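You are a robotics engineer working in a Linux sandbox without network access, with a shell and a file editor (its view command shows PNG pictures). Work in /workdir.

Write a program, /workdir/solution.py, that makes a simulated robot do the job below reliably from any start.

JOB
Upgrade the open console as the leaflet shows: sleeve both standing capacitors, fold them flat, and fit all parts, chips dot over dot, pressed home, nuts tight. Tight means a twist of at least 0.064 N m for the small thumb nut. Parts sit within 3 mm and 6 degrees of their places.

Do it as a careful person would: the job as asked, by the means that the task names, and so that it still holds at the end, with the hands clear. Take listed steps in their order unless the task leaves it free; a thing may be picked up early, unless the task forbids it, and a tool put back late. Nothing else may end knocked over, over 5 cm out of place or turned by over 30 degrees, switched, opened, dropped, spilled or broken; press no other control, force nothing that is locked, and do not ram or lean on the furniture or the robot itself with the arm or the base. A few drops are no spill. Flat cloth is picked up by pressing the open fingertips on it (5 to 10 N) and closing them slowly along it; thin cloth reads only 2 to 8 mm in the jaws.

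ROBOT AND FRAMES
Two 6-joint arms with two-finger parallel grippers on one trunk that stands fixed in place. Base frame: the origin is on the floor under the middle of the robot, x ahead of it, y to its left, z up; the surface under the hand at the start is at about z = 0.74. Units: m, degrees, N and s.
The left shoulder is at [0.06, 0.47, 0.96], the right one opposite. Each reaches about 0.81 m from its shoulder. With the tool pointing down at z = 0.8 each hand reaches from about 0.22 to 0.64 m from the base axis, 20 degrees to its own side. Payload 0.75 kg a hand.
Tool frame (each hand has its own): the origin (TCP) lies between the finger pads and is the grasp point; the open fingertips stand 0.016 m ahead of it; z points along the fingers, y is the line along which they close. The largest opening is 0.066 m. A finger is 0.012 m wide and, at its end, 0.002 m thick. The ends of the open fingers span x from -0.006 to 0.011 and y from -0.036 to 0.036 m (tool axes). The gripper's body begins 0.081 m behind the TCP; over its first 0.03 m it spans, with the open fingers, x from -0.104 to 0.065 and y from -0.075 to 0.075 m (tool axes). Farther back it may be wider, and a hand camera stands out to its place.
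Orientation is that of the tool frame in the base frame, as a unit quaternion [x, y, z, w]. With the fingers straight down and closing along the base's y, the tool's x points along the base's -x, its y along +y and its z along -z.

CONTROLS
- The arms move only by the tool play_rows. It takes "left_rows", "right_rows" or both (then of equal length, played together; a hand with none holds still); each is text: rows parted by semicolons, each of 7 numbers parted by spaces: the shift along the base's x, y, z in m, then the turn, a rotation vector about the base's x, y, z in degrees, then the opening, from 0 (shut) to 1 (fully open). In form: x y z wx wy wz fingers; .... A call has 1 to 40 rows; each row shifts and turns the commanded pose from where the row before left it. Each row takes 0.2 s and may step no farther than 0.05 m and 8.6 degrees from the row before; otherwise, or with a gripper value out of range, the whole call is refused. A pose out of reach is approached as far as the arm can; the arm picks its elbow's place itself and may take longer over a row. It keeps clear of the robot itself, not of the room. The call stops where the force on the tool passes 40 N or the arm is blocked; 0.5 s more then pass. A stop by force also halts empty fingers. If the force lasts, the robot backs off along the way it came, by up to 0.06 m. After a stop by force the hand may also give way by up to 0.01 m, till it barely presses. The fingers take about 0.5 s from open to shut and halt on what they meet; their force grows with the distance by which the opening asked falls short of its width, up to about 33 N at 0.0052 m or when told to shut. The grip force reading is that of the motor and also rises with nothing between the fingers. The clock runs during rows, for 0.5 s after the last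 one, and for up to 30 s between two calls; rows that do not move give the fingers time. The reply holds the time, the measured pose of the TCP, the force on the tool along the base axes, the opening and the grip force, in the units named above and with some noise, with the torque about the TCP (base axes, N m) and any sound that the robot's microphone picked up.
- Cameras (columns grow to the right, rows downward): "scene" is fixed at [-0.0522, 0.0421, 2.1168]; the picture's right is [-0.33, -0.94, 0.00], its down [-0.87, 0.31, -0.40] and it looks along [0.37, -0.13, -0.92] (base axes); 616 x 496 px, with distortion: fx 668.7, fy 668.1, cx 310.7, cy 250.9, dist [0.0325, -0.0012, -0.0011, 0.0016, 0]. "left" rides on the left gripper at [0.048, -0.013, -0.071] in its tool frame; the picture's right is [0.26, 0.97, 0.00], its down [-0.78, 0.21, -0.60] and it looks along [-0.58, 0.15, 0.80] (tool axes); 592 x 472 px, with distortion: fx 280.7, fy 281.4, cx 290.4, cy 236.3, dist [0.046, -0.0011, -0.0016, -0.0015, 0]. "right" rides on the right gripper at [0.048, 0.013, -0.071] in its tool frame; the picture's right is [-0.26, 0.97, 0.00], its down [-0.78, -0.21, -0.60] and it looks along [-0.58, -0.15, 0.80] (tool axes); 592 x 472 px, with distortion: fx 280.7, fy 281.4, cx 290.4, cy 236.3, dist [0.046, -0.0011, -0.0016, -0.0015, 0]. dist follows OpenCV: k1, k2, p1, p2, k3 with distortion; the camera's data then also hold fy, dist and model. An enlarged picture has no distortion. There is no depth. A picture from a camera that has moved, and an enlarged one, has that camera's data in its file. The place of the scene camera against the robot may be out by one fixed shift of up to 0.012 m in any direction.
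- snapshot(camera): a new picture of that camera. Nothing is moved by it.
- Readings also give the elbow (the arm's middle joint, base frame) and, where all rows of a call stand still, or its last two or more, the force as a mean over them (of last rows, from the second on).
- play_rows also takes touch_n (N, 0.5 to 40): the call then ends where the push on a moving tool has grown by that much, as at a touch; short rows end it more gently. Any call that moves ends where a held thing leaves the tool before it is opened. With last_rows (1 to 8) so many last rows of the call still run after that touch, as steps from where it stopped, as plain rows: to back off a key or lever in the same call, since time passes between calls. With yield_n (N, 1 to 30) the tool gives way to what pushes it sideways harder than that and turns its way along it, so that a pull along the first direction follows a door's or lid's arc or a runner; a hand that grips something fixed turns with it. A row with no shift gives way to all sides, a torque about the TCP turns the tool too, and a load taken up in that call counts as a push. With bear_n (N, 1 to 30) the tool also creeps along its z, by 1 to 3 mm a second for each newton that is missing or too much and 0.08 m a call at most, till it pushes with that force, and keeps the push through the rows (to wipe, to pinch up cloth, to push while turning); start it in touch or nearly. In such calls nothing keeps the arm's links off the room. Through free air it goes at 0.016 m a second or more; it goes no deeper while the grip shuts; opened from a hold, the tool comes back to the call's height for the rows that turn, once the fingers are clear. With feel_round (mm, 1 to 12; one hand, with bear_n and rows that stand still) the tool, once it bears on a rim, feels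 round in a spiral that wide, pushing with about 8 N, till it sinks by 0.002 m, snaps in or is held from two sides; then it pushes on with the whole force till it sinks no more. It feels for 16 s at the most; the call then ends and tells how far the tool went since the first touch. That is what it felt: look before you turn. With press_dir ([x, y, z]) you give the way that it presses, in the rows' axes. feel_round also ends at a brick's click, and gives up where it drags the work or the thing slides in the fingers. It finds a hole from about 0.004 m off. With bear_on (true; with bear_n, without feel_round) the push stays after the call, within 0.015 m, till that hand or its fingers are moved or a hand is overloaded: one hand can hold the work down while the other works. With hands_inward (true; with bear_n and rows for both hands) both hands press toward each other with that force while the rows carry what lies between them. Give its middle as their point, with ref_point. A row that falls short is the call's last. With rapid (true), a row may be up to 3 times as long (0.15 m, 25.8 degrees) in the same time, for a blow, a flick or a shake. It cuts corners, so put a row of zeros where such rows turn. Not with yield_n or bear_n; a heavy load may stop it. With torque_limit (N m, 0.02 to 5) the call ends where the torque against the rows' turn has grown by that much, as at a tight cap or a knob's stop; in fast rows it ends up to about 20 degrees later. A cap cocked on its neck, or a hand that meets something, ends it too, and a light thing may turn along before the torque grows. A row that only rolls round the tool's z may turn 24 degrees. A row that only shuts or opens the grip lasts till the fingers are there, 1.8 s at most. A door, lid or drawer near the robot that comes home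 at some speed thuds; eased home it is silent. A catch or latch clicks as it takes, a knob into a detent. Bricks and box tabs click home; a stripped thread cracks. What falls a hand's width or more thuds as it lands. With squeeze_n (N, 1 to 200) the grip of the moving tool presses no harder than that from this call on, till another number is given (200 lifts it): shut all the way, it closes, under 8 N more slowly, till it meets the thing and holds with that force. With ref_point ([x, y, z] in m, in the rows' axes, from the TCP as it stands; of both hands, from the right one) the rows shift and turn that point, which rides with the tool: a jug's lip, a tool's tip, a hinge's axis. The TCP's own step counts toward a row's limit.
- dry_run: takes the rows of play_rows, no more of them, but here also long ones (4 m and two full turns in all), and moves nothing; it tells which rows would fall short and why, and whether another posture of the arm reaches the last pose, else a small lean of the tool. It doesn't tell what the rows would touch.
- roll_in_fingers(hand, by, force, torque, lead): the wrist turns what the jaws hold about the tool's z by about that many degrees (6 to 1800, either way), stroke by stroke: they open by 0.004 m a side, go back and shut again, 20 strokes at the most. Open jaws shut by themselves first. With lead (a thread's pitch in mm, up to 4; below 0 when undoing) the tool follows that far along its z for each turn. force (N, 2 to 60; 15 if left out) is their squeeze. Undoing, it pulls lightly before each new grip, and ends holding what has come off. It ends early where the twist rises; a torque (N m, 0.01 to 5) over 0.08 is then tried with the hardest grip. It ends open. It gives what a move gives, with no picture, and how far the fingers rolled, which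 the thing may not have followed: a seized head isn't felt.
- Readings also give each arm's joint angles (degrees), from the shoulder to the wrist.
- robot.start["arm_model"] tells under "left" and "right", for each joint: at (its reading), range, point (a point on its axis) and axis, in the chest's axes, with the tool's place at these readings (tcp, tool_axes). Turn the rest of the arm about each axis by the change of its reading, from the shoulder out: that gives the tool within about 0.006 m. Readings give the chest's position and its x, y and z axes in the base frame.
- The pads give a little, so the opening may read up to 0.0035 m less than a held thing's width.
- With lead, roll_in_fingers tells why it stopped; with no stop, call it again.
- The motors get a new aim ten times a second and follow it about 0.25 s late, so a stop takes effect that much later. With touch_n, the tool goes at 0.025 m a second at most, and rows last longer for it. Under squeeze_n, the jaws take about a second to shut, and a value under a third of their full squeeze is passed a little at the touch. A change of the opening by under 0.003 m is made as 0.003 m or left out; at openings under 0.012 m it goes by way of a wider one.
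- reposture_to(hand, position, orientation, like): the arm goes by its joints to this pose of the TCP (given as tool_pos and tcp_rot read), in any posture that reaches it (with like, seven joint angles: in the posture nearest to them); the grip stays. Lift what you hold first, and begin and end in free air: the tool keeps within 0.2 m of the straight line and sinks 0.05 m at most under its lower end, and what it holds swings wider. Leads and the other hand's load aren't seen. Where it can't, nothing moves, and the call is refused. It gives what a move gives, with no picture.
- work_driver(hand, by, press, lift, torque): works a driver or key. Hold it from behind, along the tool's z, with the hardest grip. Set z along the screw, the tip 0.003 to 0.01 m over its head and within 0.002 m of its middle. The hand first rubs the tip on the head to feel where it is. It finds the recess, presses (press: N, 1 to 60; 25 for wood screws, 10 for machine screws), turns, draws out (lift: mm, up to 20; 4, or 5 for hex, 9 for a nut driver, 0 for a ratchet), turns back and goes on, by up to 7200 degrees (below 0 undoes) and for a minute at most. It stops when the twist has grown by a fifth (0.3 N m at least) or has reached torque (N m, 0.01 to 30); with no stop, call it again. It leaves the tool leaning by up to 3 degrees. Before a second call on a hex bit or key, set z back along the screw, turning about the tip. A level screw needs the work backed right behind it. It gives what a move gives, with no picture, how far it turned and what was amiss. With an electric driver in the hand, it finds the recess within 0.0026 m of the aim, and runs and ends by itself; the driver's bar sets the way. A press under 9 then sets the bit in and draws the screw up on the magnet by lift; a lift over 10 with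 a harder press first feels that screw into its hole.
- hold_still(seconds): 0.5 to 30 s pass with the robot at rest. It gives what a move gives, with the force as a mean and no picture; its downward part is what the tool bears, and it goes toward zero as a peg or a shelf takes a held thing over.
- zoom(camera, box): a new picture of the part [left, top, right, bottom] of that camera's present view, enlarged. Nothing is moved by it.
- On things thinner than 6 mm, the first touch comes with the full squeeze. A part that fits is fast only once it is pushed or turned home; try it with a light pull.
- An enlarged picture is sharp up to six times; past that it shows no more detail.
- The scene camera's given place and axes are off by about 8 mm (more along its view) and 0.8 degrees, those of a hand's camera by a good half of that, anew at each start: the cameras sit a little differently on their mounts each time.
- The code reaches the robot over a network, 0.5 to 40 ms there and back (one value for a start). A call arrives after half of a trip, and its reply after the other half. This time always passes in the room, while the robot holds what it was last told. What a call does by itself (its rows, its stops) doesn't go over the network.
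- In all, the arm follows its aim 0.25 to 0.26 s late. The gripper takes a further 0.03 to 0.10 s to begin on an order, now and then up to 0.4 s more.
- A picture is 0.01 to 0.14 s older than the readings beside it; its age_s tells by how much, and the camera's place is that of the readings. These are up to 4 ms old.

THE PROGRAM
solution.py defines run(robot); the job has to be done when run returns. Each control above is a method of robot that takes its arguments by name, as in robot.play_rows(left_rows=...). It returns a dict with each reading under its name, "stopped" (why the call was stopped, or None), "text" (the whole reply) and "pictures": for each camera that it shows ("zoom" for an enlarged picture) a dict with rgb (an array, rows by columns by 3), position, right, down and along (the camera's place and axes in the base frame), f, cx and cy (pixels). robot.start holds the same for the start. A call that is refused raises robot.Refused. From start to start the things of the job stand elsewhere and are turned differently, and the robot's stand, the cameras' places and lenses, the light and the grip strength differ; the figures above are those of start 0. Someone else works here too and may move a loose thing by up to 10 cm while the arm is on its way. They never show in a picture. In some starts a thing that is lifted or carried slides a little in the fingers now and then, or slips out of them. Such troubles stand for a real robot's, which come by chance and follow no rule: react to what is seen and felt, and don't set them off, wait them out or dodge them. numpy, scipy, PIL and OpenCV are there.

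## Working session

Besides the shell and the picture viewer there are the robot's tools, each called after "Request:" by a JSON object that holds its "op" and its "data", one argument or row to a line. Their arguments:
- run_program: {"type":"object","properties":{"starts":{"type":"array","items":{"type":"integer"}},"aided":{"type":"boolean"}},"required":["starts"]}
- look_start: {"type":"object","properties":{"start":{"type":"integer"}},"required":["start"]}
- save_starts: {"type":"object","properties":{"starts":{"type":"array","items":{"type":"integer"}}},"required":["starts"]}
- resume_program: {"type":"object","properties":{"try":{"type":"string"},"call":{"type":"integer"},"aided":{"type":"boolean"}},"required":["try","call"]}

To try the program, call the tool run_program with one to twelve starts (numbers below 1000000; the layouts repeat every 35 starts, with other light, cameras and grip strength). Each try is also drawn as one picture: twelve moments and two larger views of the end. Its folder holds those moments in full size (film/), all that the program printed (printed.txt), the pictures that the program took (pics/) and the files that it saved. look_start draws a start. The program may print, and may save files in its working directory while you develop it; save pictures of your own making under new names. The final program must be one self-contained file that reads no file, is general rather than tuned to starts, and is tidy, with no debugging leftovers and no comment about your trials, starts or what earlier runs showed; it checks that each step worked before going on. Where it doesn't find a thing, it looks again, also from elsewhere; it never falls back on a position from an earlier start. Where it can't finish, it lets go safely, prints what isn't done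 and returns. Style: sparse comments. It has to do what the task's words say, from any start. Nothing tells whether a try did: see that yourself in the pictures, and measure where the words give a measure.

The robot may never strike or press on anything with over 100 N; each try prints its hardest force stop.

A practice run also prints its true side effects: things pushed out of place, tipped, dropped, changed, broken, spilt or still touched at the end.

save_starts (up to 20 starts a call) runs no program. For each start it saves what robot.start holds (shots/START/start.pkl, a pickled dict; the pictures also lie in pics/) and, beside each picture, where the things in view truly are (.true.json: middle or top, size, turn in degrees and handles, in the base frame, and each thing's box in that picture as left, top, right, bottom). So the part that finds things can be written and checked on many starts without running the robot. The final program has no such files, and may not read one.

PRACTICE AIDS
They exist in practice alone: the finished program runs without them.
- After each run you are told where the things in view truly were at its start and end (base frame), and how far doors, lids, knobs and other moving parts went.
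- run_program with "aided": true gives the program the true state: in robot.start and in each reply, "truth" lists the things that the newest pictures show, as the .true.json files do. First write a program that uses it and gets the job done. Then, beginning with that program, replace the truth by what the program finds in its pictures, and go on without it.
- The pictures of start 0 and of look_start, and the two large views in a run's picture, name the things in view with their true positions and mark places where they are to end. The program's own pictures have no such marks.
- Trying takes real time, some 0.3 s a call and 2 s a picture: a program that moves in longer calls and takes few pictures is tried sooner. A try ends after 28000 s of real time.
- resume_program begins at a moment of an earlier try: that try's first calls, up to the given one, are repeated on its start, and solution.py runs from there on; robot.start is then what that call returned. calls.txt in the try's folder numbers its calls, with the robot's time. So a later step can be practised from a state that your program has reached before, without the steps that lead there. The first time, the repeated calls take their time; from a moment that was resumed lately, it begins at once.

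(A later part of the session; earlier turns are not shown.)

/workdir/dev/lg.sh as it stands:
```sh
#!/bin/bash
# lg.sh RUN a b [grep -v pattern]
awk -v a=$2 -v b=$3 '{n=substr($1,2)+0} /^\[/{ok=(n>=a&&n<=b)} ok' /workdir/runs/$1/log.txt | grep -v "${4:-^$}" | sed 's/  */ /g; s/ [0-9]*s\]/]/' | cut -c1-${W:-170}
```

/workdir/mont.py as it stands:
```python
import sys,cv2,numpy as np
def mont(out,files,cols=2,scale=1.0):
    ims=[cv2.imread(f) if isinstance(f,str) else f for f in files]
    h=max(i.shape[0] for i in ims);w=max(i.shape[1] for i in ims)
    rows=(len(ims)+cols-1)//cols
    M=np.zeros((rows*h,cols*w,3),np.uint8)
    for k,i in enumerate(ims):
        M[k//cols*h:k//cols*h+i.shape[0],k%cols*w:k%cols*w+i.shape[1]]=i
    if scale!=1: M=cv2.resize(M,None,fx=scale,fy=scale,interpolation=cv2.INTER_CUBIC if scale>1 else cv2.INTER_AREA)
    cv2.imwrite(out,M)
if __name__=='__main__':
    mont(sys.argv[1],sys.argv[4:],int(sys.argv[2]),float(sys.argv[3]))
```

```bash
cd /workdir; cat src/b_shape.py | sed -n 1,364p
```

```text
from a_base import *


# ---------------------------------------------------------------- shapes and pictures

def corners(lo, hi):
    return np.array([[x, y, z] for x in (lo[0], hi[0]) for y in (lo[1], hi[1]) for z in (lo[2], hi[2])], float)


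def lattice(lo, hi, step):
    """Points on the faces of a box."""
    axes = [np.linspace(a, b, int(np.ceil((b - a) / step)) + 1) for a, b in zip(lo, hi)]
    P = np.stack(np.meshgrid(*axes), -1).reshape(-1, 3)
    return P[np.any((P <= np.array(lo) + 1e-6) | (P >= np.array(hi) - 1e-6), 1)]


class Piece:
    """A box or a cylinder; with no thickness along its axis, a marking on a face.

    tone is +1 where it is brighter than what lies round it, -1 where darker and 0 where either.
    """

    def __init__(self, lo, hi, tone=0, paint=None, axis=2, round_=False, facing=1, weight=1.0, corner=0.0):
        self.lo, self.hi = np.array(lo, float), np.array(hi, float)
        self.tone, self.paint, self.axis, self.round = tone, paint, axis, round_
        self.facing, self.weight, self.corner = facing, weight, corner
        self.flat, self.middle = self.hi[axis] - self.lo[axis] < 1e-6, (self.lo + self.hi) / 2
        self.points = corners(self.lo, self.hi)
        if round_:
            square = (self.points - self.middle) * np.where(np.arange(3) != axis, 0.5 ** 0.5, 1)
            self.points = np.concatenate([square @ rot(np.eye(3)[axis], k * 22.5 * DEG) for k in range(4)]) + self.middle

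    def skin(self):
        P = lattice(self.lo, self.hi, 3) - self.middle
        if self.round:
            across = np.arange(3) != self.axis
            P[:, across] *= np.minimum((self.hi - self.middle)[across] / (norm(P[:, across])[:, None] + 1e-9), 1)
        return P + self.middle

    def placed(self, M, weight):
        """A copy, moved by a pose that keeps its sides about parallel to the axes."""
        R = np.round(M[:3, :3])
        middle, half = apply(M, self.middle), np.abs(R) @ (self.hi - self.lo) / 2
        axis = int(np.argmax(np.abs(R[:, self.axis])))
        return Piece(middle - half, middle + half, self.tone, self.paint, axis, self.round,
                     self.facing * int(R[axis, self.axis]), self.weight * weight, self.corner)


def box(x, y, z, *args, **kw):
    spans = [s if np.ndim(s) else (-s / 2, s / 2) for s in (x, y, z)]
    return Piece([s[0] for s in spans], [s[1] for s in spans], *args, **kw)


def span(middle, size):
    return middle - size / 2, middle + size / 2


def rod(a, b, diameter, ends, *args, axis=2, **kw):
    spans = [span(a, diameter), span(b, diameter)]
    spans.insert(axis, ends if np.ndim(ends) else (ends, ends))
    return box(*spans, *args, axis=axis, round_=True, **kw)


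class Shape:
    """Points along the edges of a set of pieces, and which of them an eye sees."""

    def __init__(self, pieces, step=1.5, most=40):
        self.pieces, self.step, self.most = pieces, step, most
        rows = []
        for k, p in enumerate(pieces):
            if p.weight:
                rows += [np.r_[row, k] for row in (self._rims(p) if p.round else self._borders(p))]
        rows = np.array(rows)
        self.point, self.along, self.face_a, self.face_b = (rows[:, i:i + 3] for i in (0, 3, 6, 9))
        self.owner = rows[:, 12].astype(int)
        self.tone = np.array([p.tone for p in pieces])
        self.weight = np.array([p.weight for p in pieces])
        self.flat = np.array([p.flat for p in pieces])
        self.size = np.array([np.sort(p.hi - p.lo)[1] for p in pieces])
        self.solids = [p for p, size in zip(pieces, self.size) if size > 1.9 and not p.flat]
        self.lo = np.min([p.lo for p in pieces], 0)
        self.hi = np.max([p.hi for p in pieces], 0)

    def _borders(self, p):
        E = np.eye(3)
        for i in range(3):
            j, k = (i + 1) % 3, (i + 2) % 3
            if j == p.axis:
                j, k = k, j
            margin = p.corner if i != p.axis else 0
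            length = p.hi[i] - p.lo[i] - 2 * margin
            if length < 0.5:
                continue
            n = int(np.clip(length / self.step, 1, self.most))
            for sj in (-1, 1):
                for sk in ((p.facing,) if p.flat else (-1, 1)):
                    at = p.middle + (sj * E[j] + sk * E[k]) * (p.hi - p.lo) / 2
                    if i == p.axis:
                        at -= (sj * E[j] + sk * E[k]) * p.corner * 0.2
                    for s in (np.arange(n) + 0.5) / n - 0.5:
                        yield np.r_[at + s * length * E[i], E[i], sk * E[k], sj * E[j]]

    def _rims(self, p):
        E = np.eye(3)
        i, j, k = p.axis, (p.axis + 1) % 3, (p.axis + 2) % 3
        radius = (p.hi[j] - p.lo[j]) / 2
        n = 4 * int(np.clip(np.ceil(1.6 * radius / self.step), 1, 10))
        for si in ((p.facing,) if p.flat else (-1, 1)):
            for a in (np.arange(n) + 0.5) * 2 * np.pi / n:
                out = np.cos(a) * E[j] + np.sin(a) * E[k]
                at = p.middle + si * E[i] * (p.hi - p.lo) / 2 + radius * out
                yield np.r_[at, np.cross(E[i], out), si * E[i], out]

    def hides(self, eye, points, margin=0.0):
        """Which of the points lie behind a solid piece, seen from the eye."""
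        hidden = np.zeros(len(points), bool)
        ray = eye - points
        ray[np.abs(ray) < 1e-6] = 1e-6
        start = 0.25 / norm(ray)
        for p in self.solids:
            grow = margin - 0.04
            a, b = (p.lo - grow - points) / ray, (p.hi + grow - points) / ray
            near, far = np.minimum(a, b), np.maximum(a, b)
            enter = np.maximum(np.maximum(near[:, 0], near[:, 1]), np.maximum(near[:, 2], start))
            leave = np.minimum(np.minimum(far[:, 0], far[:, 1]), np.minimum(far[:, 2], 1))
            hit = enter < leave
            if p.round and hit.any():
                across = [i for i in range(3) if i != p.axis]
                o, d = (points[hit] - p.middle)[:, across], ray[hit][:, across]
                t = np.clip(-np.sum(o * d, 1) / np.sum(d * d, 1), enter[hit], leave[hit])
                hit[hit] = norm(o + t[:, None] * d) < (p.hi - p.lo)[across[0]] / 2 + grow
            hidden |= hit
        return hidden

    def edges(self, eye, keep=None):
        """Seen edge points: place, direction, way out of the piece, tone, weight, size and piece."""
        ray = unit(eye - self.point)
        a, b = np.sum(ray * self.face_a, 1), np.sum(ray * self.face_b, 1)
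        flat = self.flat[self.owner]
        seen = np.where(flat, a > 0.2, np.maximum(a, b) > 0.02)
        crease = ~flat & (np.minimum(a, b) > 0.02)
        out = np.where((flat | (a > b))[:, None], self.face_b, self.face_a)
        parts = [(self.point[seen], self.along[seen], out[seen], crease[seen], self.owner[seen])]
        for k, p in enumerate(self.pieces):
            if p.round and not p.flat and p.weight:
                axis, middle = np.eye(3)[p.axis], p.middle
                length, radius = (p.hi - p.lo) @ axis, (p.hi - p.lo)[p.axis - 1] / 2
                to_eye = (eye - middle) * (1 - axis)
                c = radius / (norm(to_eye) + 1e-9)
                if c < 0.9:
                    n = max(1, int(length / self.step))
                    run = ((np.arange(n) + 0.5) / n - 0.5)[:, None] * length * axis + middle
                    for side in (-1, 1):
                        o = c * unit(to_eye) + side * np.sqrt(1 - c * c) * np.cross(axis, unit(to_eye))
                        parts.append((run + radius * o, np.tile(axis, (n, 1)), np.tile(o, (n, 1)),
                                      np.zeros(n, bool), np.full(n, k)))
        P, along, out, crease, owner = (np.concatenate(c) for c in zip(*parts))
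        use = np.arange(len(P)) if keep is None else np.flatnonzero(keep(P))
        use = use[~self.hides(eye, P[use])]
        crease, owner = crease[use], owner[use]
        return (P[use], along[use], out[use], np.where(crease, 0, self.tone[owner]),
                self.weight[owner] * np.where(crease, 0.35, 1), self.size[owner], owner)


class View:
    """A picture without distortion, with the camera's pose and a mask of what is in the way."""

    def __init__(self, picture, camera):
        self.rgb = np.asarray(picture['rgb'])
        self.f, self.middle = picture['f'], np.array([picture['cx'], picture['cy']])
        self.camera = camera
        self.blocked = np.zeros(self.rgb.shape[:2], np.uint8)
        self._soft = {}

    def soft(self, sigma):
        sigma = 2 ** (round(2 * np.log2(max(sigma, 0.7))) / 2)
        if sigma not in self._soft:
            self._soft[sigma] = cv2.GaussianBlur(self.rgb.astype(np.float32), (0, 0), sigma)
        return self._soft[sigma]

    def shrunk(self, share):
        rgb = cv2.resize(self.rgb, None, fx=share, fy=share, interpolation=cv2.INTER_AREA)
        cx, cy = (self.middle + 0.5) * share - 0.5
        small = View({'rgb': rgb, 'f': self.f * share, 'cx': cx, 'cy': cy}, self.camera)
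        small.blocked = cv2.resize(self.blocked, rgb.shape[1::-1], interpolation=cv2.INTER_NEAREST)
        return small

    def pixel(self, c):
        return c[..., :2] / np.maximum(c[..., 2:], 1.0) * self.f + self.middle

    def project(self, P):
        return self.pixel(apply(inv(self.camera), P))

    def rays(self, u):
        flat = (np.asarray(u, float) - self.middle) / self.f
        return np.concatenate([flat, np.ones_like(flat[..., :1])], -1) @ self.camera[:3, :3].T

    def on_level(self, u, z):
        d, eye = self.rays(u), self.camera[:3, 3]
        return eye + d * (z - eye[2]) / np.minimum(d[..., 2:], -0.05)

    def fill(self, canvas, M, points, value, corner=(0, 0)):
        """Paints the outline of a convex body onto a canvas that starts at the given pixel."""
        c = (apply(M, points) - self.camera[:3, 3]) @ self.camera[:3, :3]
        if c[:, 2].min() < 10:
            a, b = c[c[:, 2] >= 10][:, None], c[c[:, 2] < 10]
            c = np.r_[a[:, 0], (a + (b - a) * (a[..., 2:] - 10) / (a - b)[..., 2:]).reshape(-1, 3)]
        if len(c):
            u = np.round(8 * (self.pixel(c) - corner)).astype(np.int32)
            cv2.fillConvexPoly(canvas, cv2.convexHull(u), value, cv2.LINE_8, 3)

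    def free(self, u, border=3):
        h, w = self.blocked.shape
        x, y = u[..., 0], u[..., 1]
        inside = (x > border) & (x < w - 1 - border) & (y > border) & (y < h - 1 - border)
        return inside & (self.blocked[np.clip(y, 0, h - 1).astype(int), np.clip(x, 0, w - 1).astype(int)] == 0)


def sample(image, u):
    u = u.astype(np.float32)
    return cv2.remap(image, u[..., 0], u[..., 1], cv2.INTER_LINEAR, borderMode=cv2.BORDER_REPLICATE)


def project_edges(view, local, P, along, out):
    """Pixels of edge points and their outward normals in the picture; local is the shape's pose in the camera."""
    c = apply(local, P)
    u = view.pixel(c)
    t = unit(view.pixel(c + 0.1 * along @ local[:3, :3].T) - u)
    n = np.c_[t[:, 1], -t[:, 0]]
    n *= np.where(np.sum((view.pixel(c + 0.1 * out @ local[:3, :3].T) - u) * n, 1) < 0, -1, 1)[:, None]
    return c, u, n


def find_steps(view, u, n, tone, stride, reach=6):
    """Offsets along n, in pixels, and strengths of the three clearest steps in colour near each point."""
    d = np.arange(-reach - 2, reach + 3) * stride
    line = u[:, None] + d[None, :, None] * n[:, None]
    aside = 1.3 * stride * np.c_[n[:, 1], -n[:, 0]][:, None]
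    image = view.soft(0.7 * stride)
    v = (sample(image, line) + sample(image, line + aside) + sample(image, line - aside)) / 3
    g = v[:, :-2] - v[:, 2:]
    size = np.sqrt(np.mean(g * g, 2))
    mean = (v[:, :-2] + v[:, 2:]) / 2
    contrast = np.sqrt(np.mean((g / (0.7 * mean + 0.3 * mean.mean(2, keepdims=True) + 14)) ** 2, 2))[:, 1:-1]
    contrast *= np.where(g[:, 1:-1].sum(2) * tone[:, None] < 0, 0.2, 1)
    a, b, c = size[:, :-2], size[:, 1:-1], size[:, 2:]
    strength = np.where((b >= a) & (b > c), contrast ** 2 / (contrast ** 2 + 0.09 ** 2), 0)
    offset = d[2:-2] + stride * 0.5 * (a - c) / np.minimum(a - 2 * b + c, -1e-6)
    rank = np.argsort(-strength * (1 + contrast), 1)[:, :3]
    return np.take_along_axis(offset, rank, 1), np.take_along_axis(strength, rank, 1)


class Fit:
    def __init__(self, M, score=0.0, seen=0.0, info=None):
        self.pose, self.score, self.seen = M, score, seen
        self.info = np.zeros((6, 6)) if info is None else info


def stiffness(mm, degrees):
    """Information matrix of a pose that is known to so many mm and degrees."""
    return np.diag(1 / np.r_[np.broadcast_to(mm, 3), np.broadcast_to(degrees, 3) * DEG] ** 2)


def fit_edges(shape, view, M, reach, prior=None, anchor=None, finest=1.0, screens=()):
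    """Moves the pose M until the shape's edges lie on the picture's, searching within reach pixels at first.

    prior (in the shape's axes) holds the pose near anchor. screens are (shape, pose) that may hide it.
    """
    anchor = M if anchor is None else anchor
    prior = stiffness(30, 30) if prior is None else prior
    to_camera = inv(view.camera)
    strides = [max(reach / 6, finest)]
    while strides[-1] > finest:
        strides.append(max(strides[-1] / 1.8, finest))
    result = Fit(M)
    for stride in [strides[0]] + strides + [finest]:
        local = to_camera @ M
        P, along, out, tone, weight, size, owner = shape.edges(
            inv(local)[:3, 3], lambda P: view.free(view.pixel(apply(local, P))))
        c, u, n = project_edges(view, local, P, along, out)
        use = size * view.f / c[:, 2] > (2.5 * stride if stride > finest else 1.0)
        for other, place in screens:
            use &= ~other.hides(apply(inv(place), view.camera[:3, 3]), apply(inv(place) @ M, P), 0.5)
        if use.sum() < 8:
            return Fit(M)
        P, tone, weight, c, u, n, owner = (v[use] for v in (P, tone, weight, c, u, n, owner))
        offset, strength = find_steps(view, u, n, tone, stride)
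        pull = np.c_[n, -np.sum(n * c[:, :2], 1) / c[:, 2]] * view.f / c[:, 2:] @ local[:3, :3]
        J = np.c_[pull, np.cross(P, pull)]
        off_anchor, x = untwist(inv(anchor) @ M), np.zeros(6)
        for sigma in np.array([3.5, 2.5, 1.7, 1.2, 0.9]) * stride:
            w = strength * np.exp(-0.5 * ((offset - (J @ x)[:, None]) / sigma) ** 2)
            total = w.sum(1) + 1e-9
            trust = weight * total / (total + 0.15) / (3 * stride) ** 2
            info = J.T * trust @ J
            x = np.linalg.solve(info + prior, J.T @ (trust * np.sum(w * offset, 1) / total) - prior @ off_anchor)
        M = M @ twist(x)
        support = np.max(strength * np.exp(-0.5 * ((offset - (J @ x)[:, None]) / (1.2 * stride)) ** 2), 1)
        result = Fit(M, weight @ support / weight.sum(), weight.sum(), info)
    return result


class Matcher:
    """Slides outlines over a coarse map of a picture's steps in colour."""

    WAYS = 16

    def __init__(self, view, stride, pad=60):
        self.view, self.stride = view, max(stride, 1.0)
        h, w = view.blocked.shape
        grid = np.stack(np.meshgrid(np.arange(w / self.stride), np.arange(h / self.stride)), -1) * self.stride
        image = sample(view.soft(0.6 * self.stride), grid)
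        mean = cv2.blur(image, (3, 3))
        scale = 0.7 * mean + 0.3 * mean.mean(2, keepdims=True) + 14
        gx, gy = (cv2.Sobel(image, cv2.CV_32F, *d, ksize=3, scale=0.25) / scale for d in ((1, 0), (0, 1)))
        xx, xy, yy = np.mean(gx * gx, 2), np.mean(gx * gy, 2), np.mean(gy * gy, 2)
        free, total, (dx, dy) = view.free(grid), xx + yy + 1e-9, (gx.sum(2), gy.sum(2))
        self.pad, (h, w) = pad, free.shape
        self.maps = np.full((3, self.WAYS, h + 2 * pad, w + 2 * pad), 51, np.uint8)
        inner = self.maps[..., pad:pad + h, pad:pad + w]
        for k in range(self.WAYS // 2):
            c, s = float(np.cos(2 * np.pi * k / self.WAYS)), float(np.sin(2 * np.pi * k / self.WAYS))
            square = c * c * xx + 2 * c * s * xy + s * s * yy
            step = np.where(free, square / (square + 0.1 ** 2) * np.square(square / total), 0.25)
            weak, falls = np.where(free, 0.2 * step, step), c * dx + s * dy < 0
            for tone, seen in enumerate((np.where(falls, weak, step), step, np.where(falls, step, weak))):
                inner[tone, k] = inner[2 - tone, k + self.WAYS // 2] = np.uint8(255 * seen + 0.5)

    def way(self, n):
        return np.round(np.arctan2(n[..., 1], n[..., 0]) / (2 * np.pi) * self.WAYS).astype(int) % self.WAYS

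    def support(self, u, n, tone):
        at = np.clip(np.round(u / self.stride).astype(int) + self.pad, 0, np.array(self.maps.shape[:1:-1]) - 1)
        return self.maps[tone + 1, self.way(n), at[..., 1], at[..., 0]] / 255

    def match(self, shape, M, radius, level=True):
        """The best place for the shape within radius of M, and its score; level keeps its height."""
        view = self.view
        local = inv(view.camera) @ M
        P, along, out, tone, weight, size, _ = shape.edges(inv(local)[:3, 3])
        c, u, n = project_edges(view, local, P, along, out)
        middle = apply(M, (shape.lo + shape.hi) / 2)
        depth = max(apply(inv(view.camera), middle)[2], 10)
        use = size * view.f / depth > 1.5 * self.stride
        r = int(np.clip(radius * view.f / depth / self.stride, 1, self.pad // 2 - 1))
        if use.sum() < 6:
            return 0.0, M
        h, w = self.maps.shape[2:]
        at = np.clip(np.round(u[use] / self.stride).astype(int) + self.pad, r, [w - 1 - r, h - 1 - r])
        first = (((tone[use] + 1) * self.WAYS + self.way(n[use])) * h + at[:, 1]) * w + at[:, 0]
        dy, dx = np.mgrid[-r:r + 1, -r:r + 1].reshape(2, -1)
        score = weight[use] @ self.maps.ravel()[first[:, None] + dy * w + dx] / (255 * weight[use].sum())
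        k = np.argmax(score * (1 - 0.1 * (dx * dx + dy * dy) / r ** 2))
        u = view.project(middle) + self.stride * np.array([dx[k], dy[k]])
        there = view.on_level(u, middle[2]) if level else view.camera[:3, 3] + depth * view.rays(u)
        return score[k], shift(there - middle) @ M


def track(shape, view, M, radius, prior, turns=(0,), screens=(), level=True, grain=0.8):
    """Finds a shape that lies within radius of M, turned about the vertical by about one of the given angles."""
    middle = apply(M, (shape.lo + shape.hi) / 2)
    matcher = Matcher(view, max(grain, radius / 25) * view.f / max(apply(inv(view.camera), middle)[2], 50))
    found = [matcher.match(shape, shift(middle) @ pose(rot(EZ, t * DEG)) @ shift(-middle) @ M, radius, level) for t in turns]
    return fit_edges(shape, view, max(found, key=lambda f: f[0])[1], 2.5 * matcher.stride, prior, screens=screens)
```

```bash
cd /workdir; ls runs | tr '\n' ' '; echo; ls runs/015_start22 | head -20; ls runs/015_start22/pics | wc -l; cat dev/dv.py; cat dev/spy.py; df -h . | tail -1
```

```text
002_start0 003_start0 004_start15 004_start5 004_start8 005_start0 005_start1 005_start10 005_start12 005_start14 005_start16 005_start19 005_start3 005_start4 005_start6 005_start7 005_start9 006_start12 006_start9 007_start1 007_start5 007_start6 007_start7 007_start9 008_start105 008_start111 008_start146 008_start175 008_start181 008_start35 008_start79 008_start83 009_start107 009_start111 009_start142 009_start146 009_start181 009_start216 009_start75 009_start76 010_start113 010_start142 010_start146 010_start148 010_start188 010_start223 010_start78 010_start83 011_start113 011_start114 011_start151 011_start152 011_start188 011_start192 011_start210 011_start216 011_start39 011_start50 011_start84 011_start86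 012_start0 012_start13 012_start2 012_start5 013_start1 013_start13 013_start14 013_start15 013_start3 013_start4 013_start5 013_start6 013_start7 013_start8 014_start10 014_start11 014_start12 014_start16 014_start17 014_start18 014_start19 014_start4 014_start7 014_start9 015_start1 015_start10 015_start15 015_start16 015_start18 015_start20 015_start21 015_start22 015_start23 015_start24 015_start3 016_start15 
calls.txt
dbg
film
film.png
log.txt
pics
printed.txt
replies.pkl
solution.py
views.pkl
64
import sys; sys.path[:0]=['/workdir/src','/workdir/dev','/workdir']
from b_shape import *
import pickle
from mont import mont
def load(run): return pickle.load(open(f'/workdir/runs/{run}/rec.pkl','rb'))
def camera_of(p):
    u,_,v=np.linalg.svd(np.array([p['right'],p['down'],p['along']]).T)
    return pose(u@v,np.array(p['position'])*1000)
def truthB(tr):
    t=[t for t in tr if t['name']=='open console'][0]
    return pose(rot(EZ,t['yaw']*DEG),[t['centre'][0]*1000,t['centre'][1]*1000,745])
def draw(view,shape,M,label=None,im=None,col=(0,255,255),scale=1):
    if im is None:
        im=np.ascontiguousarray(view.rgb[...,::-1]).copy()
        if scale!=1: im=cv2.resize(im,None,fx=scale,fy=scale,interpolation=cv2.INTER_CUBIC)
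    L=inv(view.camera)@M
    P=shape.edges(inv(L)[:3,3])[0]
    for u in view.pixel(apply(L,P)):
        if np.abs(u).max()<3000: cv2.circle(im,tuple((((u+.5)*scale-.5)*16).astype(int)),12,col,-1,cv2.LINE_AA,4)
    if label is not None: cv2.putText(im,str(label),(4,16),0,0.55,(0,255,255),2)
    return im
from scipy.spatial.transform import Rotation as Ro
def toolof(r,h): return pose(Ro.from_quat(r[h+'_tcp_rot']).as_matrix(),np.array(r[h+'_tool_pos'])*1000)
np.set_printoptions(precision=2,suppress=True,linewidth=170)
def stream(path):
    out=[];f=open(path,'rb')
    while True:
        try: out.append(pickle.load(f))
        except EOFError: return out
def replies(run): return stream(f'/workdir/runs/{run}/replies.pkl')
def views(run): return stream(f'/workdir/runs/{run}/views.pkl')
import glob,functools,os
@functools.lru_cache(None)
def picfiles(run):
    calls=[int(l.split()[0]) for l in open(f'/workdir/runs/{run}/calls.txt') if l.split()[-1]=='zoom']
    files=sorted(glob.glob(f'/workdir/runs/{run}/pics/*_zoom.png'),key=lambda f:int(os.path.basename(f).split('_')[0]))
    return dict(zip(calls,files))
def view_of(run,d):
    from c_hand import block_fingers
    rgb=cv2.imread(picfiles(run)[d['n']])[...,::-1]
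    v=View(dict(rgb=np.ascontiguousarray(rgb),f=d['f'],cx=d['cx'],cy=d['cy']),d['cam']);block_fingers(v,d['mount'],d['gap']);v.n=d['n'];return v
import pickle,time,os,numpy as np,cv2
class Spy:
    """counts calls, gathers truth, logs replies"""
    def __init__(s,robot):
        s._r=robot;s.start=robot.start;s.Refused=robot.Refused;s.n=0;s.truth=[];s.t=0
        s.f=open('replies.pkl','wb');s._keep('start',{},robot.start)
    def _keep(s,name,kw,r):
        for t in r.get('truth') or []:
            s.truth=[o for o in s.truth if o['name']!=t['name'] or (np.linalg.norm(np.subtract(o['centre'],t['centre']))>0.008 and any(k in t['name'] for k in('sleeve','spacer','nut','static','capac')))]+[t]
        s.t=r.get('t',s.t)
        d={k:v for k,v in r.items() if k!='pictures'};d['pictures']={c:{k:v for k,v in p.items() if k!='rgb'} for c,p in (r.get('pictures') or {}).items()}
        pickle.dump((s.n,name,kw,d),s.f);s.f.flush()
    def __getattr__(s,name):
        def call(**kw):
            s.n+=1
            r=getattr(s._r,name)(**kw);s._keep(name,kw,r);return r
        return call
S=None
def start(robot):
    global S,F,V
    S=Spy(robot);F=open('log.txt','w');V=open('views.pkl','wb');np.set_printoptions(precision=2,suppress=True,linewidth=200);return S
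def log(*a):
    if S is None: print(*a);return
    print(f'[{S.n} {S.t:.0f}s]',*[round(float(x),2) if isinstance(x,(float,np.floating)) else x for x in a],file=F,flush=True)
def keep(view,arm,**kw):
    if S is None: return
    view.n=S.n
    pickle.dump(dict(n=S.n,side=arm.side,cam=view.camera,mount=arm.mount,gap=arm.gap,f=view.f,cx=view.middle[0],cy=view.middle[1],**kw),V);V.flush()
def state(tag,**kw):
    if S is not None: pickle.dump(dict(n=S.n,tag=tag,**kw),V);V.flush()
def show(view,tag,*items):
    if S is None: return
    from a_base import inv,apply
    im=np.ascontiguousarray((255*(view.rgb[...,::-1]/255.)**.75).astype(np.uint8))
    for (shape,M),col in zip(items,[(0,255,255),(255,0,255),(0,0,255)]+[(255,255,0)]*50):
        L=inv(view.camera)@M
        for u in view.pixel(apply(L,shape.edges(inv(L)[:3,3])[0])):
            if np.abs(u).max()<3000: cv2.circle(im,tuple((u*16).astype(int)),14,col,-1,cv2.LINE_AA,4)
    cv2.putText(im,f'{getattr(view,"n",S.n)} {tag}',(4,16),0,0.55,(0,255,255),2)
    os.makedirs('dbg',exist_ok=True);cv2.imwrite(f'dbg/{getattr(view,"n",S.n):04d}_{tag.split()[0]}.jpg',im,[1,85])
def crash():
    import traceback;log('CRASH',traceback.format_exc())
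def cpu():
    import resource;return f'cpu {time.process_time():.0f} s, {resource.getrusage(0).ru_maxrss//1024} MB'
/dev/vda        252G  7.9G   74G  10% /
```

```bash
cd /workdir; W=220 dev/lg.sh 015_start22 0 400 | head -60
```

```text
[6] mount 1.89 [ 52.08 11.69 -76.17]
[10] mount 1.77 [ 48.08 -13.27 -71.23]
[13] find [np.float64(0.6457805131105706), np.float64(0.6433242917493843), np.float64(0.3347394686993199), np.float64(0.2834237278934992)] 1691.16
[16] cal 0.69 1893.21 [ 0.31 -2.82 0.23 0.07 -0.2 -0.35]
[19] cal 0.83 1036.8 [0.83 0.95 0.15 0.57 0.08 0.05]
[22] cal 0.8 948.61 [ 0.36 0.27 -0.02 0.05 -0.13 0.02]
[25] cal 0.83 827.59 [ 0.57 -0.36 -0.04 -0.07 -0.11 0.04]
[28] cal 0.79 1264.98 [ 0.39 -1.08 0.06 -0.05 0.07 -0.04]
[31] cal 0.72 1486.86 [-0.59 -0.03 -0.02 0.05 0.21 -0.11]
[31] calibrated right [-0.11 0.07 -0.23 2.77 -2.05 -0.96] [ 1.72 -22.48 0.62 0. 0. -0.02] [483.57 -81.13 745. 0. 0. 1.85]
[35] find [np.float64(0.20203923684173847), np.float64(0.16625869182971573), np.float64(0.22566888147864045), np.float64(0.18630561628210993)] 1568.68
[38] find [np.float64(0.1578883683647105), np.float64(0.1821637047353497), np.float64(0.13110561811598767), np.float64(0.2282578880387236)] 1580.81
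[41] find [np.float64(0.1003997680033023), np.float64(0.09571411265751592), np.float64(0.10251606988152895), np.float64(0.10464939948108995)] 1609.46
[44] find [np.float64(0.16206170714454418), np.float64(0.16219860237690006), np.float64(0.11826117419346792), np.float64(0.22720174255863343)] 1623.02
[47] find [np.float64(0.15511343003047975), np.float64(0.1624989681938299), np.float64(0.1304551565911961), np.float64(0.22534790244153569)] 1530.73
[50] find [np.float64(0.10516754393119808), np.float64(0.1560329402135473), np.float64(0.11055905314436455), np.float64(0.16394217541879016)] 1526.3
[53] find [np.float64(0.171117329512142), np.float64(0.17865502666435276), np.float64(0.21458727684311787), np.float64(0.18883827771138487)] 1574.88
[56] find [np.float64(0.14870182213033728), np.float64(0.16099488811527715), np.float64(0.128071822130435), np.float64(0.2235137183881588)] 1514.24
[59] find [np.float64(0.16880266745299605), np.float64(0.17432183202991894), np.float64(0.12783827194212868), np.float64(0.205158175724539)] 1639.53
[62] find [np.float64(0.1470695665790279), np.float64(0.15463495998804425), np.float64(0.14240747238834658), np.float64(0.21788177420853316)] 1622.21
[65] find [np.float64(0.08749879760021323), np.float64(0.1496586597069701), np.float64(0.0901375487490263), np.float64(0.12003026883142297)] 1532.74
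[68] find [np.float64(0.14145888543338295), np.float64(0.16817572452025228), np.float64(0.12361785337157374), np.float64(0.18023113549123096)] 1554.28
[71] find [np.float64(0.17115120544394766), np.float64(0.16894934521306332), np.float64(0.22344052394329467), np.float64(0.1913742296671933)] 1566.13
[74] find [np.float64(0.11289132989229685), np.float64(0.10326770577113036), np.float64(0.11514158822876396), np.float64(0.11528540000995363)] 1570.56
[77] find [np.float64(0.14618389222292918), np.float64(0.15228838260763383), np.float64(0.1331582837371872), np.float64(0.22637943413816392)] 1508.84
[80] find [np.float64(0.09809930270990783), np.float64(0.11827793399506817), np.float64(0.10718360633505408), np.float64(0.14061168905720736)] 1583.4
[83] find [np.float64(0.1469853966299512), np.float64(0.15735255160581743), np.float64(0.12523551446363734), np.float64(0.22966318945854855)] 1430.79
[86] find [np.float64(0.18803432398138406), np.float64(0.1888214732997961), np.float64(0.15334684351185185), np.float64(0.21949803168563145)] 1566.04
[86] CRASH Traceback (most recent call last):
 File "solution.py", line 2859, in run
 job.work()
 ~~~~~~~~^^
 File "solution.py", line 2812, in work
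 self.prepare()
 ~~~~~~~~~~~~^^
 File "solution.py", line 1417, in prepare
 retry(self.calibrate, arm)
 ~~~~~^^^^^^^^^^^^^^^^^^^^^
 File "solution.py", line 812, in retry
 return step(*args)
 File "solution.py", line 1370, in calibrate
 view, fit = self.find_console(arm)
 ~~~~~~~~~~~~~~~~~^^^^^
 File "solution.py", line 1361, in find_console
 raise Trouble('the console was not found')
<run_path>.Trouble: the console was not found
[88] END ['fit the sleeve', 'fit the sleeve', 'fit the boot chip', 'fit the memory chip', 'fit the memory chip', 'fit the spacer', 'fit the spacer', 'fit the upgrade card', 'fit the thumb nut', 'fit the thumb nut', 'fit 
```

```bash
cd /workdir; ls runs/015_start22/pics | head -70 | tr '\n' ' '; python3 mont.py /tmp/m.png 3 0.7 runs/015_start22/dbg/0013_find.jpg runs/015_start22/dbg/0035_find.jpg runs/015_start22/dbg/0038_find.jpg runs/015_start22/dbg/0041_find.jpg runs/015_start22/dbg/0053_find.jpg runs/015_start22/dbg/0071_find.jpg; cat src/d_arm.py
```

```text
000_left.json 000_left.png 000_right.json 000_right.png 000_scene.json 000_scene.png 005_zoom.json 005_zoom.png 007_zoom.json 007_zoom.png 009_zoom.json 009_zoom.png 011_zoom.json 011_zoom.png 015_zoom.json 015_zoom.png 019_zoom.json 019_zoom.png 023_zoom.json 023_zoom.png 027_zoom.json 027_zoom.png 031_zoom.json 031_zoom.png 035_zoom.json 035_zoom.png 038_zoom.json 038_zoom.png 043_zoom.json 043_zoom.png 047_zoom.json 047_zoom.png 051_zoom.json 051_zoom.png 054_zoom.json 054_zoom.png 058_zoom.json 058_zoom.png 061_zoom.json 061_zoom.png 065_zoom.json 065_zoom.png 069_zoom.json 069_zoom.png 072_zoom.json 072_zoom.png 076_zoom.json 076_zoom.png 080_zoom.json 080_zoom.png 083_zoom.json 083_zoom.png 087_zoom.json 087_zoom.png 090_zoom.json 090_zoom.png 094_zoom.json 094_zoom.png 097_zoom.json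 097_zoom.png 101_zoom.json 101_zoom.png 104_zoom.json 104_zoom.png from c_models import *


# ---------------------------------------------------------------- kinematics
# Joint vector: heading, shoulder, elbow, forearm roll, wrist pitch, hand roll.

def spin(axis, a):
    R = np.zeros(np.shape(a) + (3, 3))
    j, k = (axis + 1) % 3, (axis + 2) % 3
    R[..., axis, axis] = 1
    R[..., j, j] = R[..., k, k] = np.cos(a)
    R[..., k, j], R[..., j, k] = np.sin(a), -np.sin(a)
    return R


class Chain:
    """The arm as its motors read it."""

    def __init__(self, start, side):
        model = start['arm_model'][side]
        at = np.array(model['point']) * 1000
        self.shoulder = at[1] + np.array(start['chest position']) * 1000
        self.upper, self.fore = norm(at[3] - at[1]), norm(at[5] - at[3])
        self.hand = norm(np.array(model['tcp']) * 1000 - at[5])
        self.sign = np.sign(model['axis'][0][2])
        outward = rot(EZ, self.sign * model['at'][0] * DEG) @ EX
        self.lean = np.arctan2((at[3] - at[1]) @ outward, (at[3] - at[1])[2]) - model['at'][1] * DEG

    def frames(self, q):
        """Tool pose, and each joint's axis and a point on it."""
        heading = spin(2, q[0])
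        elbow = self.shoulder + heading @ spin(1, q[1] + self.lean)[:, 2] * self.upper
        fore = heading @ spin(1, q[1] + q[2])
        wrist = elbow + fore[:, 2] * self.fore
        rolled = fore @ spin(2, q[3])
        R = rolled @ spin(1, q[4]) @ spin(2, q[5])
        axes = np.array([EZ, heading[:, 1], heading[:, 1], fore[:, 2], rolled[:, 1], R[:, 2]])
        points = np.array([self.shoulder, self.shoulder, elbow, wrist, wrist, wrist])
        return pose(R, wrist + R[:, 2] * self.hand), axes, points

    def tool(self, q):
        return self.frames(q)[0]

    def jacobian(self, q):
        M, axes, points = self.frames(q)
        return np.r_[np.cross(axes, M[:3, 3] - points).T, axes.T]

    def joints(self, M):
        """Joint angles for one tool pose or many; NaN where it is too far."""
        w = M[..., :3, 3] - self.hand * M[..., :3, 2] - self.shoulder
        r, d = norm(w[..., :2]), norm(w)
        c = (self.upper ** 2 + d * d - self.fore ** 2) / (2 * self.upper * d)
        a = np.arctan2(r, w[..., 2]) - np.arccos(np.where(np.abs(c) < 1, c, np.nan))
        b = np.arctan2(r - self.upper * np.sin(a), w[..., 2] - self.upper * np.cos(a))
        heading = np.arctan2(w[..., 1], w[..., 0])
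        W = np.swapaxes(spin(2, heading) @ spin(1, b), -1, -2) @ M[..., :3, :3]
        return np.stack([heading, a - self.lean, b - a + self.lean, np.arctan2(W[..., 1, 2], W[..., 0, 2]),
                         np.arccos(np.clip(W[..., 2, 2], -1, 1)), np.arctan2(W[..., 2, 1], -W[..., 2, 0])], -1)

    def lead(self, q, slack):
        """The command that holds the joints at q, each at a share (-1 to 1) of its friction."""
        M, axes, points = self.frames(q)
        upper, fore, hand = np.diff([*points[1:4], M[:3, 3]], axis=0) @ [np.cos(q[0]), np.sin(q[0]), 0] / 300
        wrist = 0.28 * axes[3:5] @ np.cross(EZ, M[:3, 2])
        sag = np.array([0, -upper - 0.68 * fore - 0.36 * hand, -0.4 * fore - 0.1 * hand, *wrist, 0]) * DEG
        return q + sag + slack * (FRICTION + np.abs(sag) * [0, 0.46, 0.1, 0, 0, 0])

    def read(self, reply, side):
        """Joint angles that agree best with all the readings of a reply."""
        angles = np.array(reply[side + '_joint angles'])[[0, 1, 3, 4, 5, 6]] * DEG
        q = angles * [self.sign, 1, 1, self.sign, 1, self.sign]
        M, axes, points = self.frames(q)
        R = Rotation.from_quat(reply[side + '_tcp_rot']).as_matrix()
        elbow = np.cross(axes, points[2] - points).T * (np.arange(6) < 2)
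        J = np.r_[self.jacobian(q), elbow, np.eye(6)]
        miss = np.r_[np.array(reply[side + '_tool_pos']) * 1000 - M[:3, 3], rotvec(R @ M[:3, :3].T),
                     np.array(reply[side + '_elbow']) * 1000 - points[2], np.zeros(6)]
        w = 1 / np.repeat([0.08, 0.06 * DEG, 0.1, 0.05 * DEG], [3, 3, 3, 6])
        return q + np.linalg.lstsq(J * w[:, None], miss * w, rcond=None)[0]


LOWEST = np.array([-100, -60, 34, -115, 14, -165]) * DEG
HIGHEST = np.array([100, 66, 150, 115, 118, 165]) * DEG
FRICTION = np.array([0.1, 0.47, 0.27, 0.06, 0.1, 0.09]) * DEG
GIVE = np.array([0.4, 0.21, 0.18, 0.9, 0.9, 2.0]) * DEG / 1000
JAWS = 66.0


class Trouble(Exception):
    """A step that did not go as planned."""


class Hopeless(Trouble):
    """A step that is not worth another try."""


def retry(step, *args):
    for _ in range(2):
        with contextlib.suppress(Trouble):
            return step(*args)
    return step(*args)


class Arm:
    """One arm: moves it in spite of friction, and learns from pictures where it truly is."""

    def __init__(self, robot, side):
        self.robot, self.side = robot, side
        self.chain = Chain(robot.start, side)
        self.offsets, self.base, self.sightings, self.heard = np.zeros(6), np.eye(4), [], []
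        self.note(robot.start)
        self.mount = inv(self.chain.tool(self.q)) @ camera_pose(robot.start['pictures'][side])
        self.opening, self.load, self.slipped = JAWS, None, False
        self.lose_aim()

    def note(self, reply):
        self.reply, self.q = reply, self.chain.read(reply, self.side)
        self.gap = reply[self.side + '_finger_gap'] * 1000
        self.force, self.torque = np.array(reply[self.side + '_force']), np.array(reply[self.side + '_ft_torque'])
        self.heard += sounds(reply)

    def lose_aim(self):
        self.goal, self.trim, self.slack = self.q.copy(), np.zeros(6), np.zeros(6)
        self.aim, self.adrift = self.command(), True

    def tool_at(self, q):
        return self.base @ self.chain.tool(q + self.offsets)

    @property
    def tool(self):
        return self.tool_at(self.q)

    @property
    def tips(self):
        return apply(self.tool, TIP_MIDDLE)

    @property
    def lost_load(self):
        return self.load is not None and (self.slipped or self.gap < 2.5)

    def solve(self, M):
        return self.chain.joints(inv(self.base) @ M) - self.offsets

    def reaches(self, q, spare=0.0):
        return np.all((q > LOWEST + spare) & (q < HIGHEST - spare), -1)

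    def repose(self, q):
        """Goes to a pose in free air in a way that makes the commanded pose known."""
        M = self.chain.tool(self.chain.lead(q, 0))
        like = np.insert(q * [self.chain.sign, 1, 1, self.chain.sign, 1, self.chain.sign], 2, 0) / DEG
        try:
            self.note(self.robot.reposture_to(hand=self.side, position=list(M[:3, 3] / 1000), like=list(like),
                                              orientation=list(Rotation.from_matrix(M[:3, :3]).as_quat())))
        except self.robot.Refused:
            return
        self.lose_aim()
        if not self.reply['stopped']:
            self.aim, self.adrift = M, False

    def send(self, aims, pace=1.0, rest=0, **options):
        """Plays rows through the commanded poses; pace is the share of the longest allowed row."""
        rows = []
        for M in aims:
            move, turn = M[:3, 3] - self.aim[:3, 3], rotvec(M[:3, :3] @ self.aim[:3, :3].T) / DEG
            n = int(max(norm(move) / 49, norm(turn) / 8.5) / pace) + 1
            rows += [np.r_[move / 1000, turn] / n] * n
            self.aim = M
        rows += [np.zeros(6)] * rest
        for first in range(0, len(rows), 40):
            text = ';'.join(' '.join(f'{v:.6f}' for v in (*row, np.clip(self.opening / JAWS, 0, 1))) for row in rows[first:first + 40])
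            self.note(self.robot.play_rows(**{self.side + '_rows': text}, **options))
            if self.reply['stopped'] or 'out of reach' in self.reply['text']:
                self.lose_aim()
                self.slipped |= 'left the tool' in self.reply['text']
                raise Trouble(self.reply['stopped'] or 'out of reach')

    def through(self, qs, pace=1.0, rest=1, learn=1.0):
        """Moves through joint poses, leading each joint by its friction; learn is the weight on a miss in height."""
        aims, far = [], np.max(np.abs(qs[-1] - self.goal)) > 6 * DEG
        self.trim *= np.clip(1.2 - np.max(np.abs(qs[-1] - self.goal)) / (20 * DEG), 0, 1)
        for q in qs:
            way = np.clip((q - self.goal) / (0.12 * DEG), -1, 1)
            self.slack = self.slack + np.abs(way) * (np.sign(way) - self.slack)
            self.goal = q
            aims.append(self.command())
        self.send(aims, pace, rest)
        if learn is not None:
            self.correct(0.8 if far else 0.55, learn)

    def tip_jacobian(self):
        J = self.chain.jacobian(self.q)
        J[:3] += np.cross(J[3:].T, TIP * self.chain.tool(self.q)[:3, 2]).T
        return J

    def correct(self, gain, height=1.0, rest=1.0):
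        """Trims the command against what the fingertips miss of their goal, mostly with the wrist."""
        J = self.tip_jacobian()
        miss = np.clip(J @ (self.goal - self.q), -5, 5) * [rest, rest, height, rest, rest, rest]
        ready = (np.array([0.12, 0.3, 0.1, 0.5, 0.5, 0.5]) * DEG) ** 2
        tolerance = np.diag(np.array([0.25, 0.25, 1.2, 0.4 * DEG, 0.4 * DEG, 0.3 * DEG]) ** 2)
        self.trim = np.clip(self.trim + gain * ready * (J.T @ np.linalg.solve(J * ready @ J.T + tolerance, miss)),
                            -2 * DEG, 2 * DEG)

    def command(self, extra=0.0):
        return self.chain.tool(self.chain.lead(self.goal, self.slack) + self.trim + extra)

    def sway(self, radius):
        """Circles the fingertips twice, by the joints that have little friction."""
        turns = np.linspace(0, 4 * np.pi, 21)[1:]
        offsets = np.array([np.cos(turns), np.sin(turns)]) * radius * np.sin(turns / 4)
        J, ready = self.tip_jacobian()[:2], np.array([0.15, 0, 0, 1, 1, 0])
        self.send([self.command(step) for step in ready * (np.linalg.solve(J * ready @ J.T, offsets).T @ J)], rest=1)

    def relax(self):
        """Takes off any push without moving."""
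        self.goal, self.slack = self.q.copy(), np.zeros(6)
        self.send([self.command()], rest=1)

    def line(self, M, step=12.0, **how):
        """Moves the tool along a straight line."""
        here = self.tool_at(self.goal)
        far, turn = apart(here, M)
        n = int(max(far / step, turn / (6 * DEG))) + 1
        qs = self.solve(np.array([blend(here, M, (k + 1) / n) for k in range(n)]))
        if not np.all(self.reaches(qs, -3.5 * DEG)):
            raise Trouble('out of reach')
        self.through(qs, **how)

    def rise(self, height):
        goal = shift(0, 0, height) @ self.tool
        if self.reaches(self.solve(goal), -3 * DEG):
            self.line(goal, learn=None)
        else:
            self.through([self.q + np.array([0, -1, 0, 0, 1, 0]) * height / 480], learn=None)

    def roll(self, q, to, pace=2.7, rest=1, **options):
        """Holds the arm at q and rolls the hand, which shakes the friction off the other joints."""
        turn = to - self.goal[5]
        n = int(abs(turn) / (8.5 * pace * DEG)) + 1
        self.goal, self.slack = np.r_[q[:5], self.goal[5]], np.zeros(6)
        aims = [self.command() @ pose(rot(EZ, turn * k / n)) for k in range(n + 1)]
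        self.goal[5] = to
        self.send(aims, pace + 0.01, rest, **options)

    def twist(self, anew=False):
        """The torque with which the hand turns clockwise about the fingers."""
        if anew:
            self.send([], rest=4)
        spy.log('twist', self.q[5] / DEG, -self.torque @ self.chain.tool(self.q)[:3, 2], (self.goal - self.q)[5] / DEG, self.gap)  #dev
        return -self.torque @ self.chain.tool(self.q)[:3, 2]

    def grip(self, opening, squeeze=None, rest=2):
        self.opening = float(np.clip(opening, 0, JAWS))
        self.send([], rest=rest, **({'squeeze_n': squeeze} if squeeze else {}))

    def push(self, force, **options):
        """Pushes down with the fingertips at their goal."""
        M, axes, points = self.chain.frames(self.goal)
        levers = np.cross(axes, apply(M, TIP_MIDDLE) - points) @ self.base[:3, :3].T
        torques = -force * levers[:, 2]
        self.slack = np.where(np.abs(torques) > 300, np.sign(torques), self.slack)
        self.send([self.command(GIVE * torques)], 0.25, 3, **options)

    def look(self, box=(0, 0, 592, 472), settle=True):
        if settle:
            self.note(self.robot.hold_still(seconds=0.5))
        reply = self.robot.zoom(camera=self.side, box=[int(round(v)) for v in box])
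        self.heard += sounds(reply)
        view = View(reply['pictures']['zoom'], self.tool @ self.mount)
        block_fingers(view, self.mount, self.gap)
        spy.keep(view, self)  #dev
        return view

    def look_at(self, point, size, settle=True):
        """An enlarged picture that is about size wide at the point."""
        lens = self.robot.start['pictures'][self.side]
        height, width = lens['rgb'].shape[:2]
        c = apply(inv(self.tool @ self.mount), point)
        u = c[:2] / max(c[2], 1) * lens['f'] + [lens['cx'], lens['cy']]
        share = np.clip(size * lens['f'] / max(c[2], 1) / height, 1 / 6, 1)
        extent = share * np.array([width, height])
        corner = np.clip(u - extent / 2, 0, [width, height] - extent)
        return self.look(np.r_[corner, corner + extent], settle)

    def find_mount(self):
        """Measures where the camera sits on the hand from the outline of the fingers."""
        shots = []
        for opening in (22, JAWS):
            self.grip(opening)
            view = self.look(settle=False)
            view.blocked[:] = 0
            view.camera = self.mount
            shots.append((FingerOutline(self.gap), view))
        steps = np.stack(np.meshgrid(*[np.arange(-24, 24.1, 1.5)] * 3), -1).reshape(-1, 3)
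        score = -0.001 * norm(steps)
        for outline, view in shots:
            matcher = Matcher(view, 5)
            P, along, out, tone = (v[::3] for v in outline.edges(None)[:4])
            n = project_edges(view, inv(self.mount), P, along, out)[2]
            for point, way in zip(P, n):
                score += matcher.support(view.project(point + steps), way, -1) / len(P)
        best = None
        for k in np.argsort(-score)[[0, 5, 20]]:
            M = shift(steps[k])
            for reach in (12, 6):
                prior, scores = stiffness(6, 0.5), []
                for outline, view in shots:
                    fit = fit_edges(outline, view, M, reach, prior, M if scores else shift(steps[k]))
                    M, prior = fit.pose, prior + fit.info
                    scores.append(fit.score)
            if best is None or sum(scores) > best[0]:
                best = sum(scores), M
        spy.log('mount', best[0], (inv(best[1]) @ self.mount)[:3, 3])  #dev
        if best[0] > 1.2:
            self.mount = inv(best[1]) @ self.mount
        return best[0] > 1.2

    def learn(self, tool, info):
        """Takes in a true tool pose, with its information in the tool's axes, for the present readings."""
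        self.sightings.append((self.q, tool, info))
        prior = np.r_[np.array([1.2, 0.7, 0.9, 3, 2, 3]) * DEG, 60, 60, 1.5, np.array([0.15, 0.15, 10]) * DEG] ** -2
        about = shift(450, 0, 750)
        x = np.r_[self.offsets, untwist(inv(about) @ self.base @ about)]
        for _ in range(4):
            A, b = np.diag(prior), -prior * x
            for q, true, weight in self.sightings:
                M = self.tool_at(q)
                back = np.kron(np.eye(2), M[:3, :3].T)
                moved = np.eye(6)
                moved[:3, 3:] = np.cross(np.eye(3), M[:3, 3] - about[:3, 3]).T
                turned = np.kron(np.eye(2), self.base[:3, :3]) @ self.chain.jacobian(q + self.offsets)
                J, miss = back @ np.c_[turned, moved], untwist(inv(M) @ true)
                weight = weight / (1 + (miss @ weight @ miss / 40 if len(self.sightings) > 3 else 0))
                A, b = A + J.T @ weight @ J, b + J.T @ weight @ miss
            x = x + np.linalg.solve(A, b)
            self.offsets, self.base = x[:6], about @ twist(x[6:]) @ inv(about)


def sounds(reply):
    return re.findall(r'\w+', ' '.join(re.findall(r'^heard: (.*)', reply['text'], re.M)))


def camera_pose(picture):
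    u, _, v = np.linalg.svd(np.array([picture['right'], picture['down'], picture['along']]).T)
    return pose(u @ v, np.array(picture['position']) * 1000)


def carried(info, X):
    """The information on a pose M, restated for the pose M X."""
    A = np.kron(np.eye(2), X[:3, :3])
    A[:3, 3:] = np.cross(X[:3, 3], X[:3, :3].T).T
    return A.T @ info @ A
```

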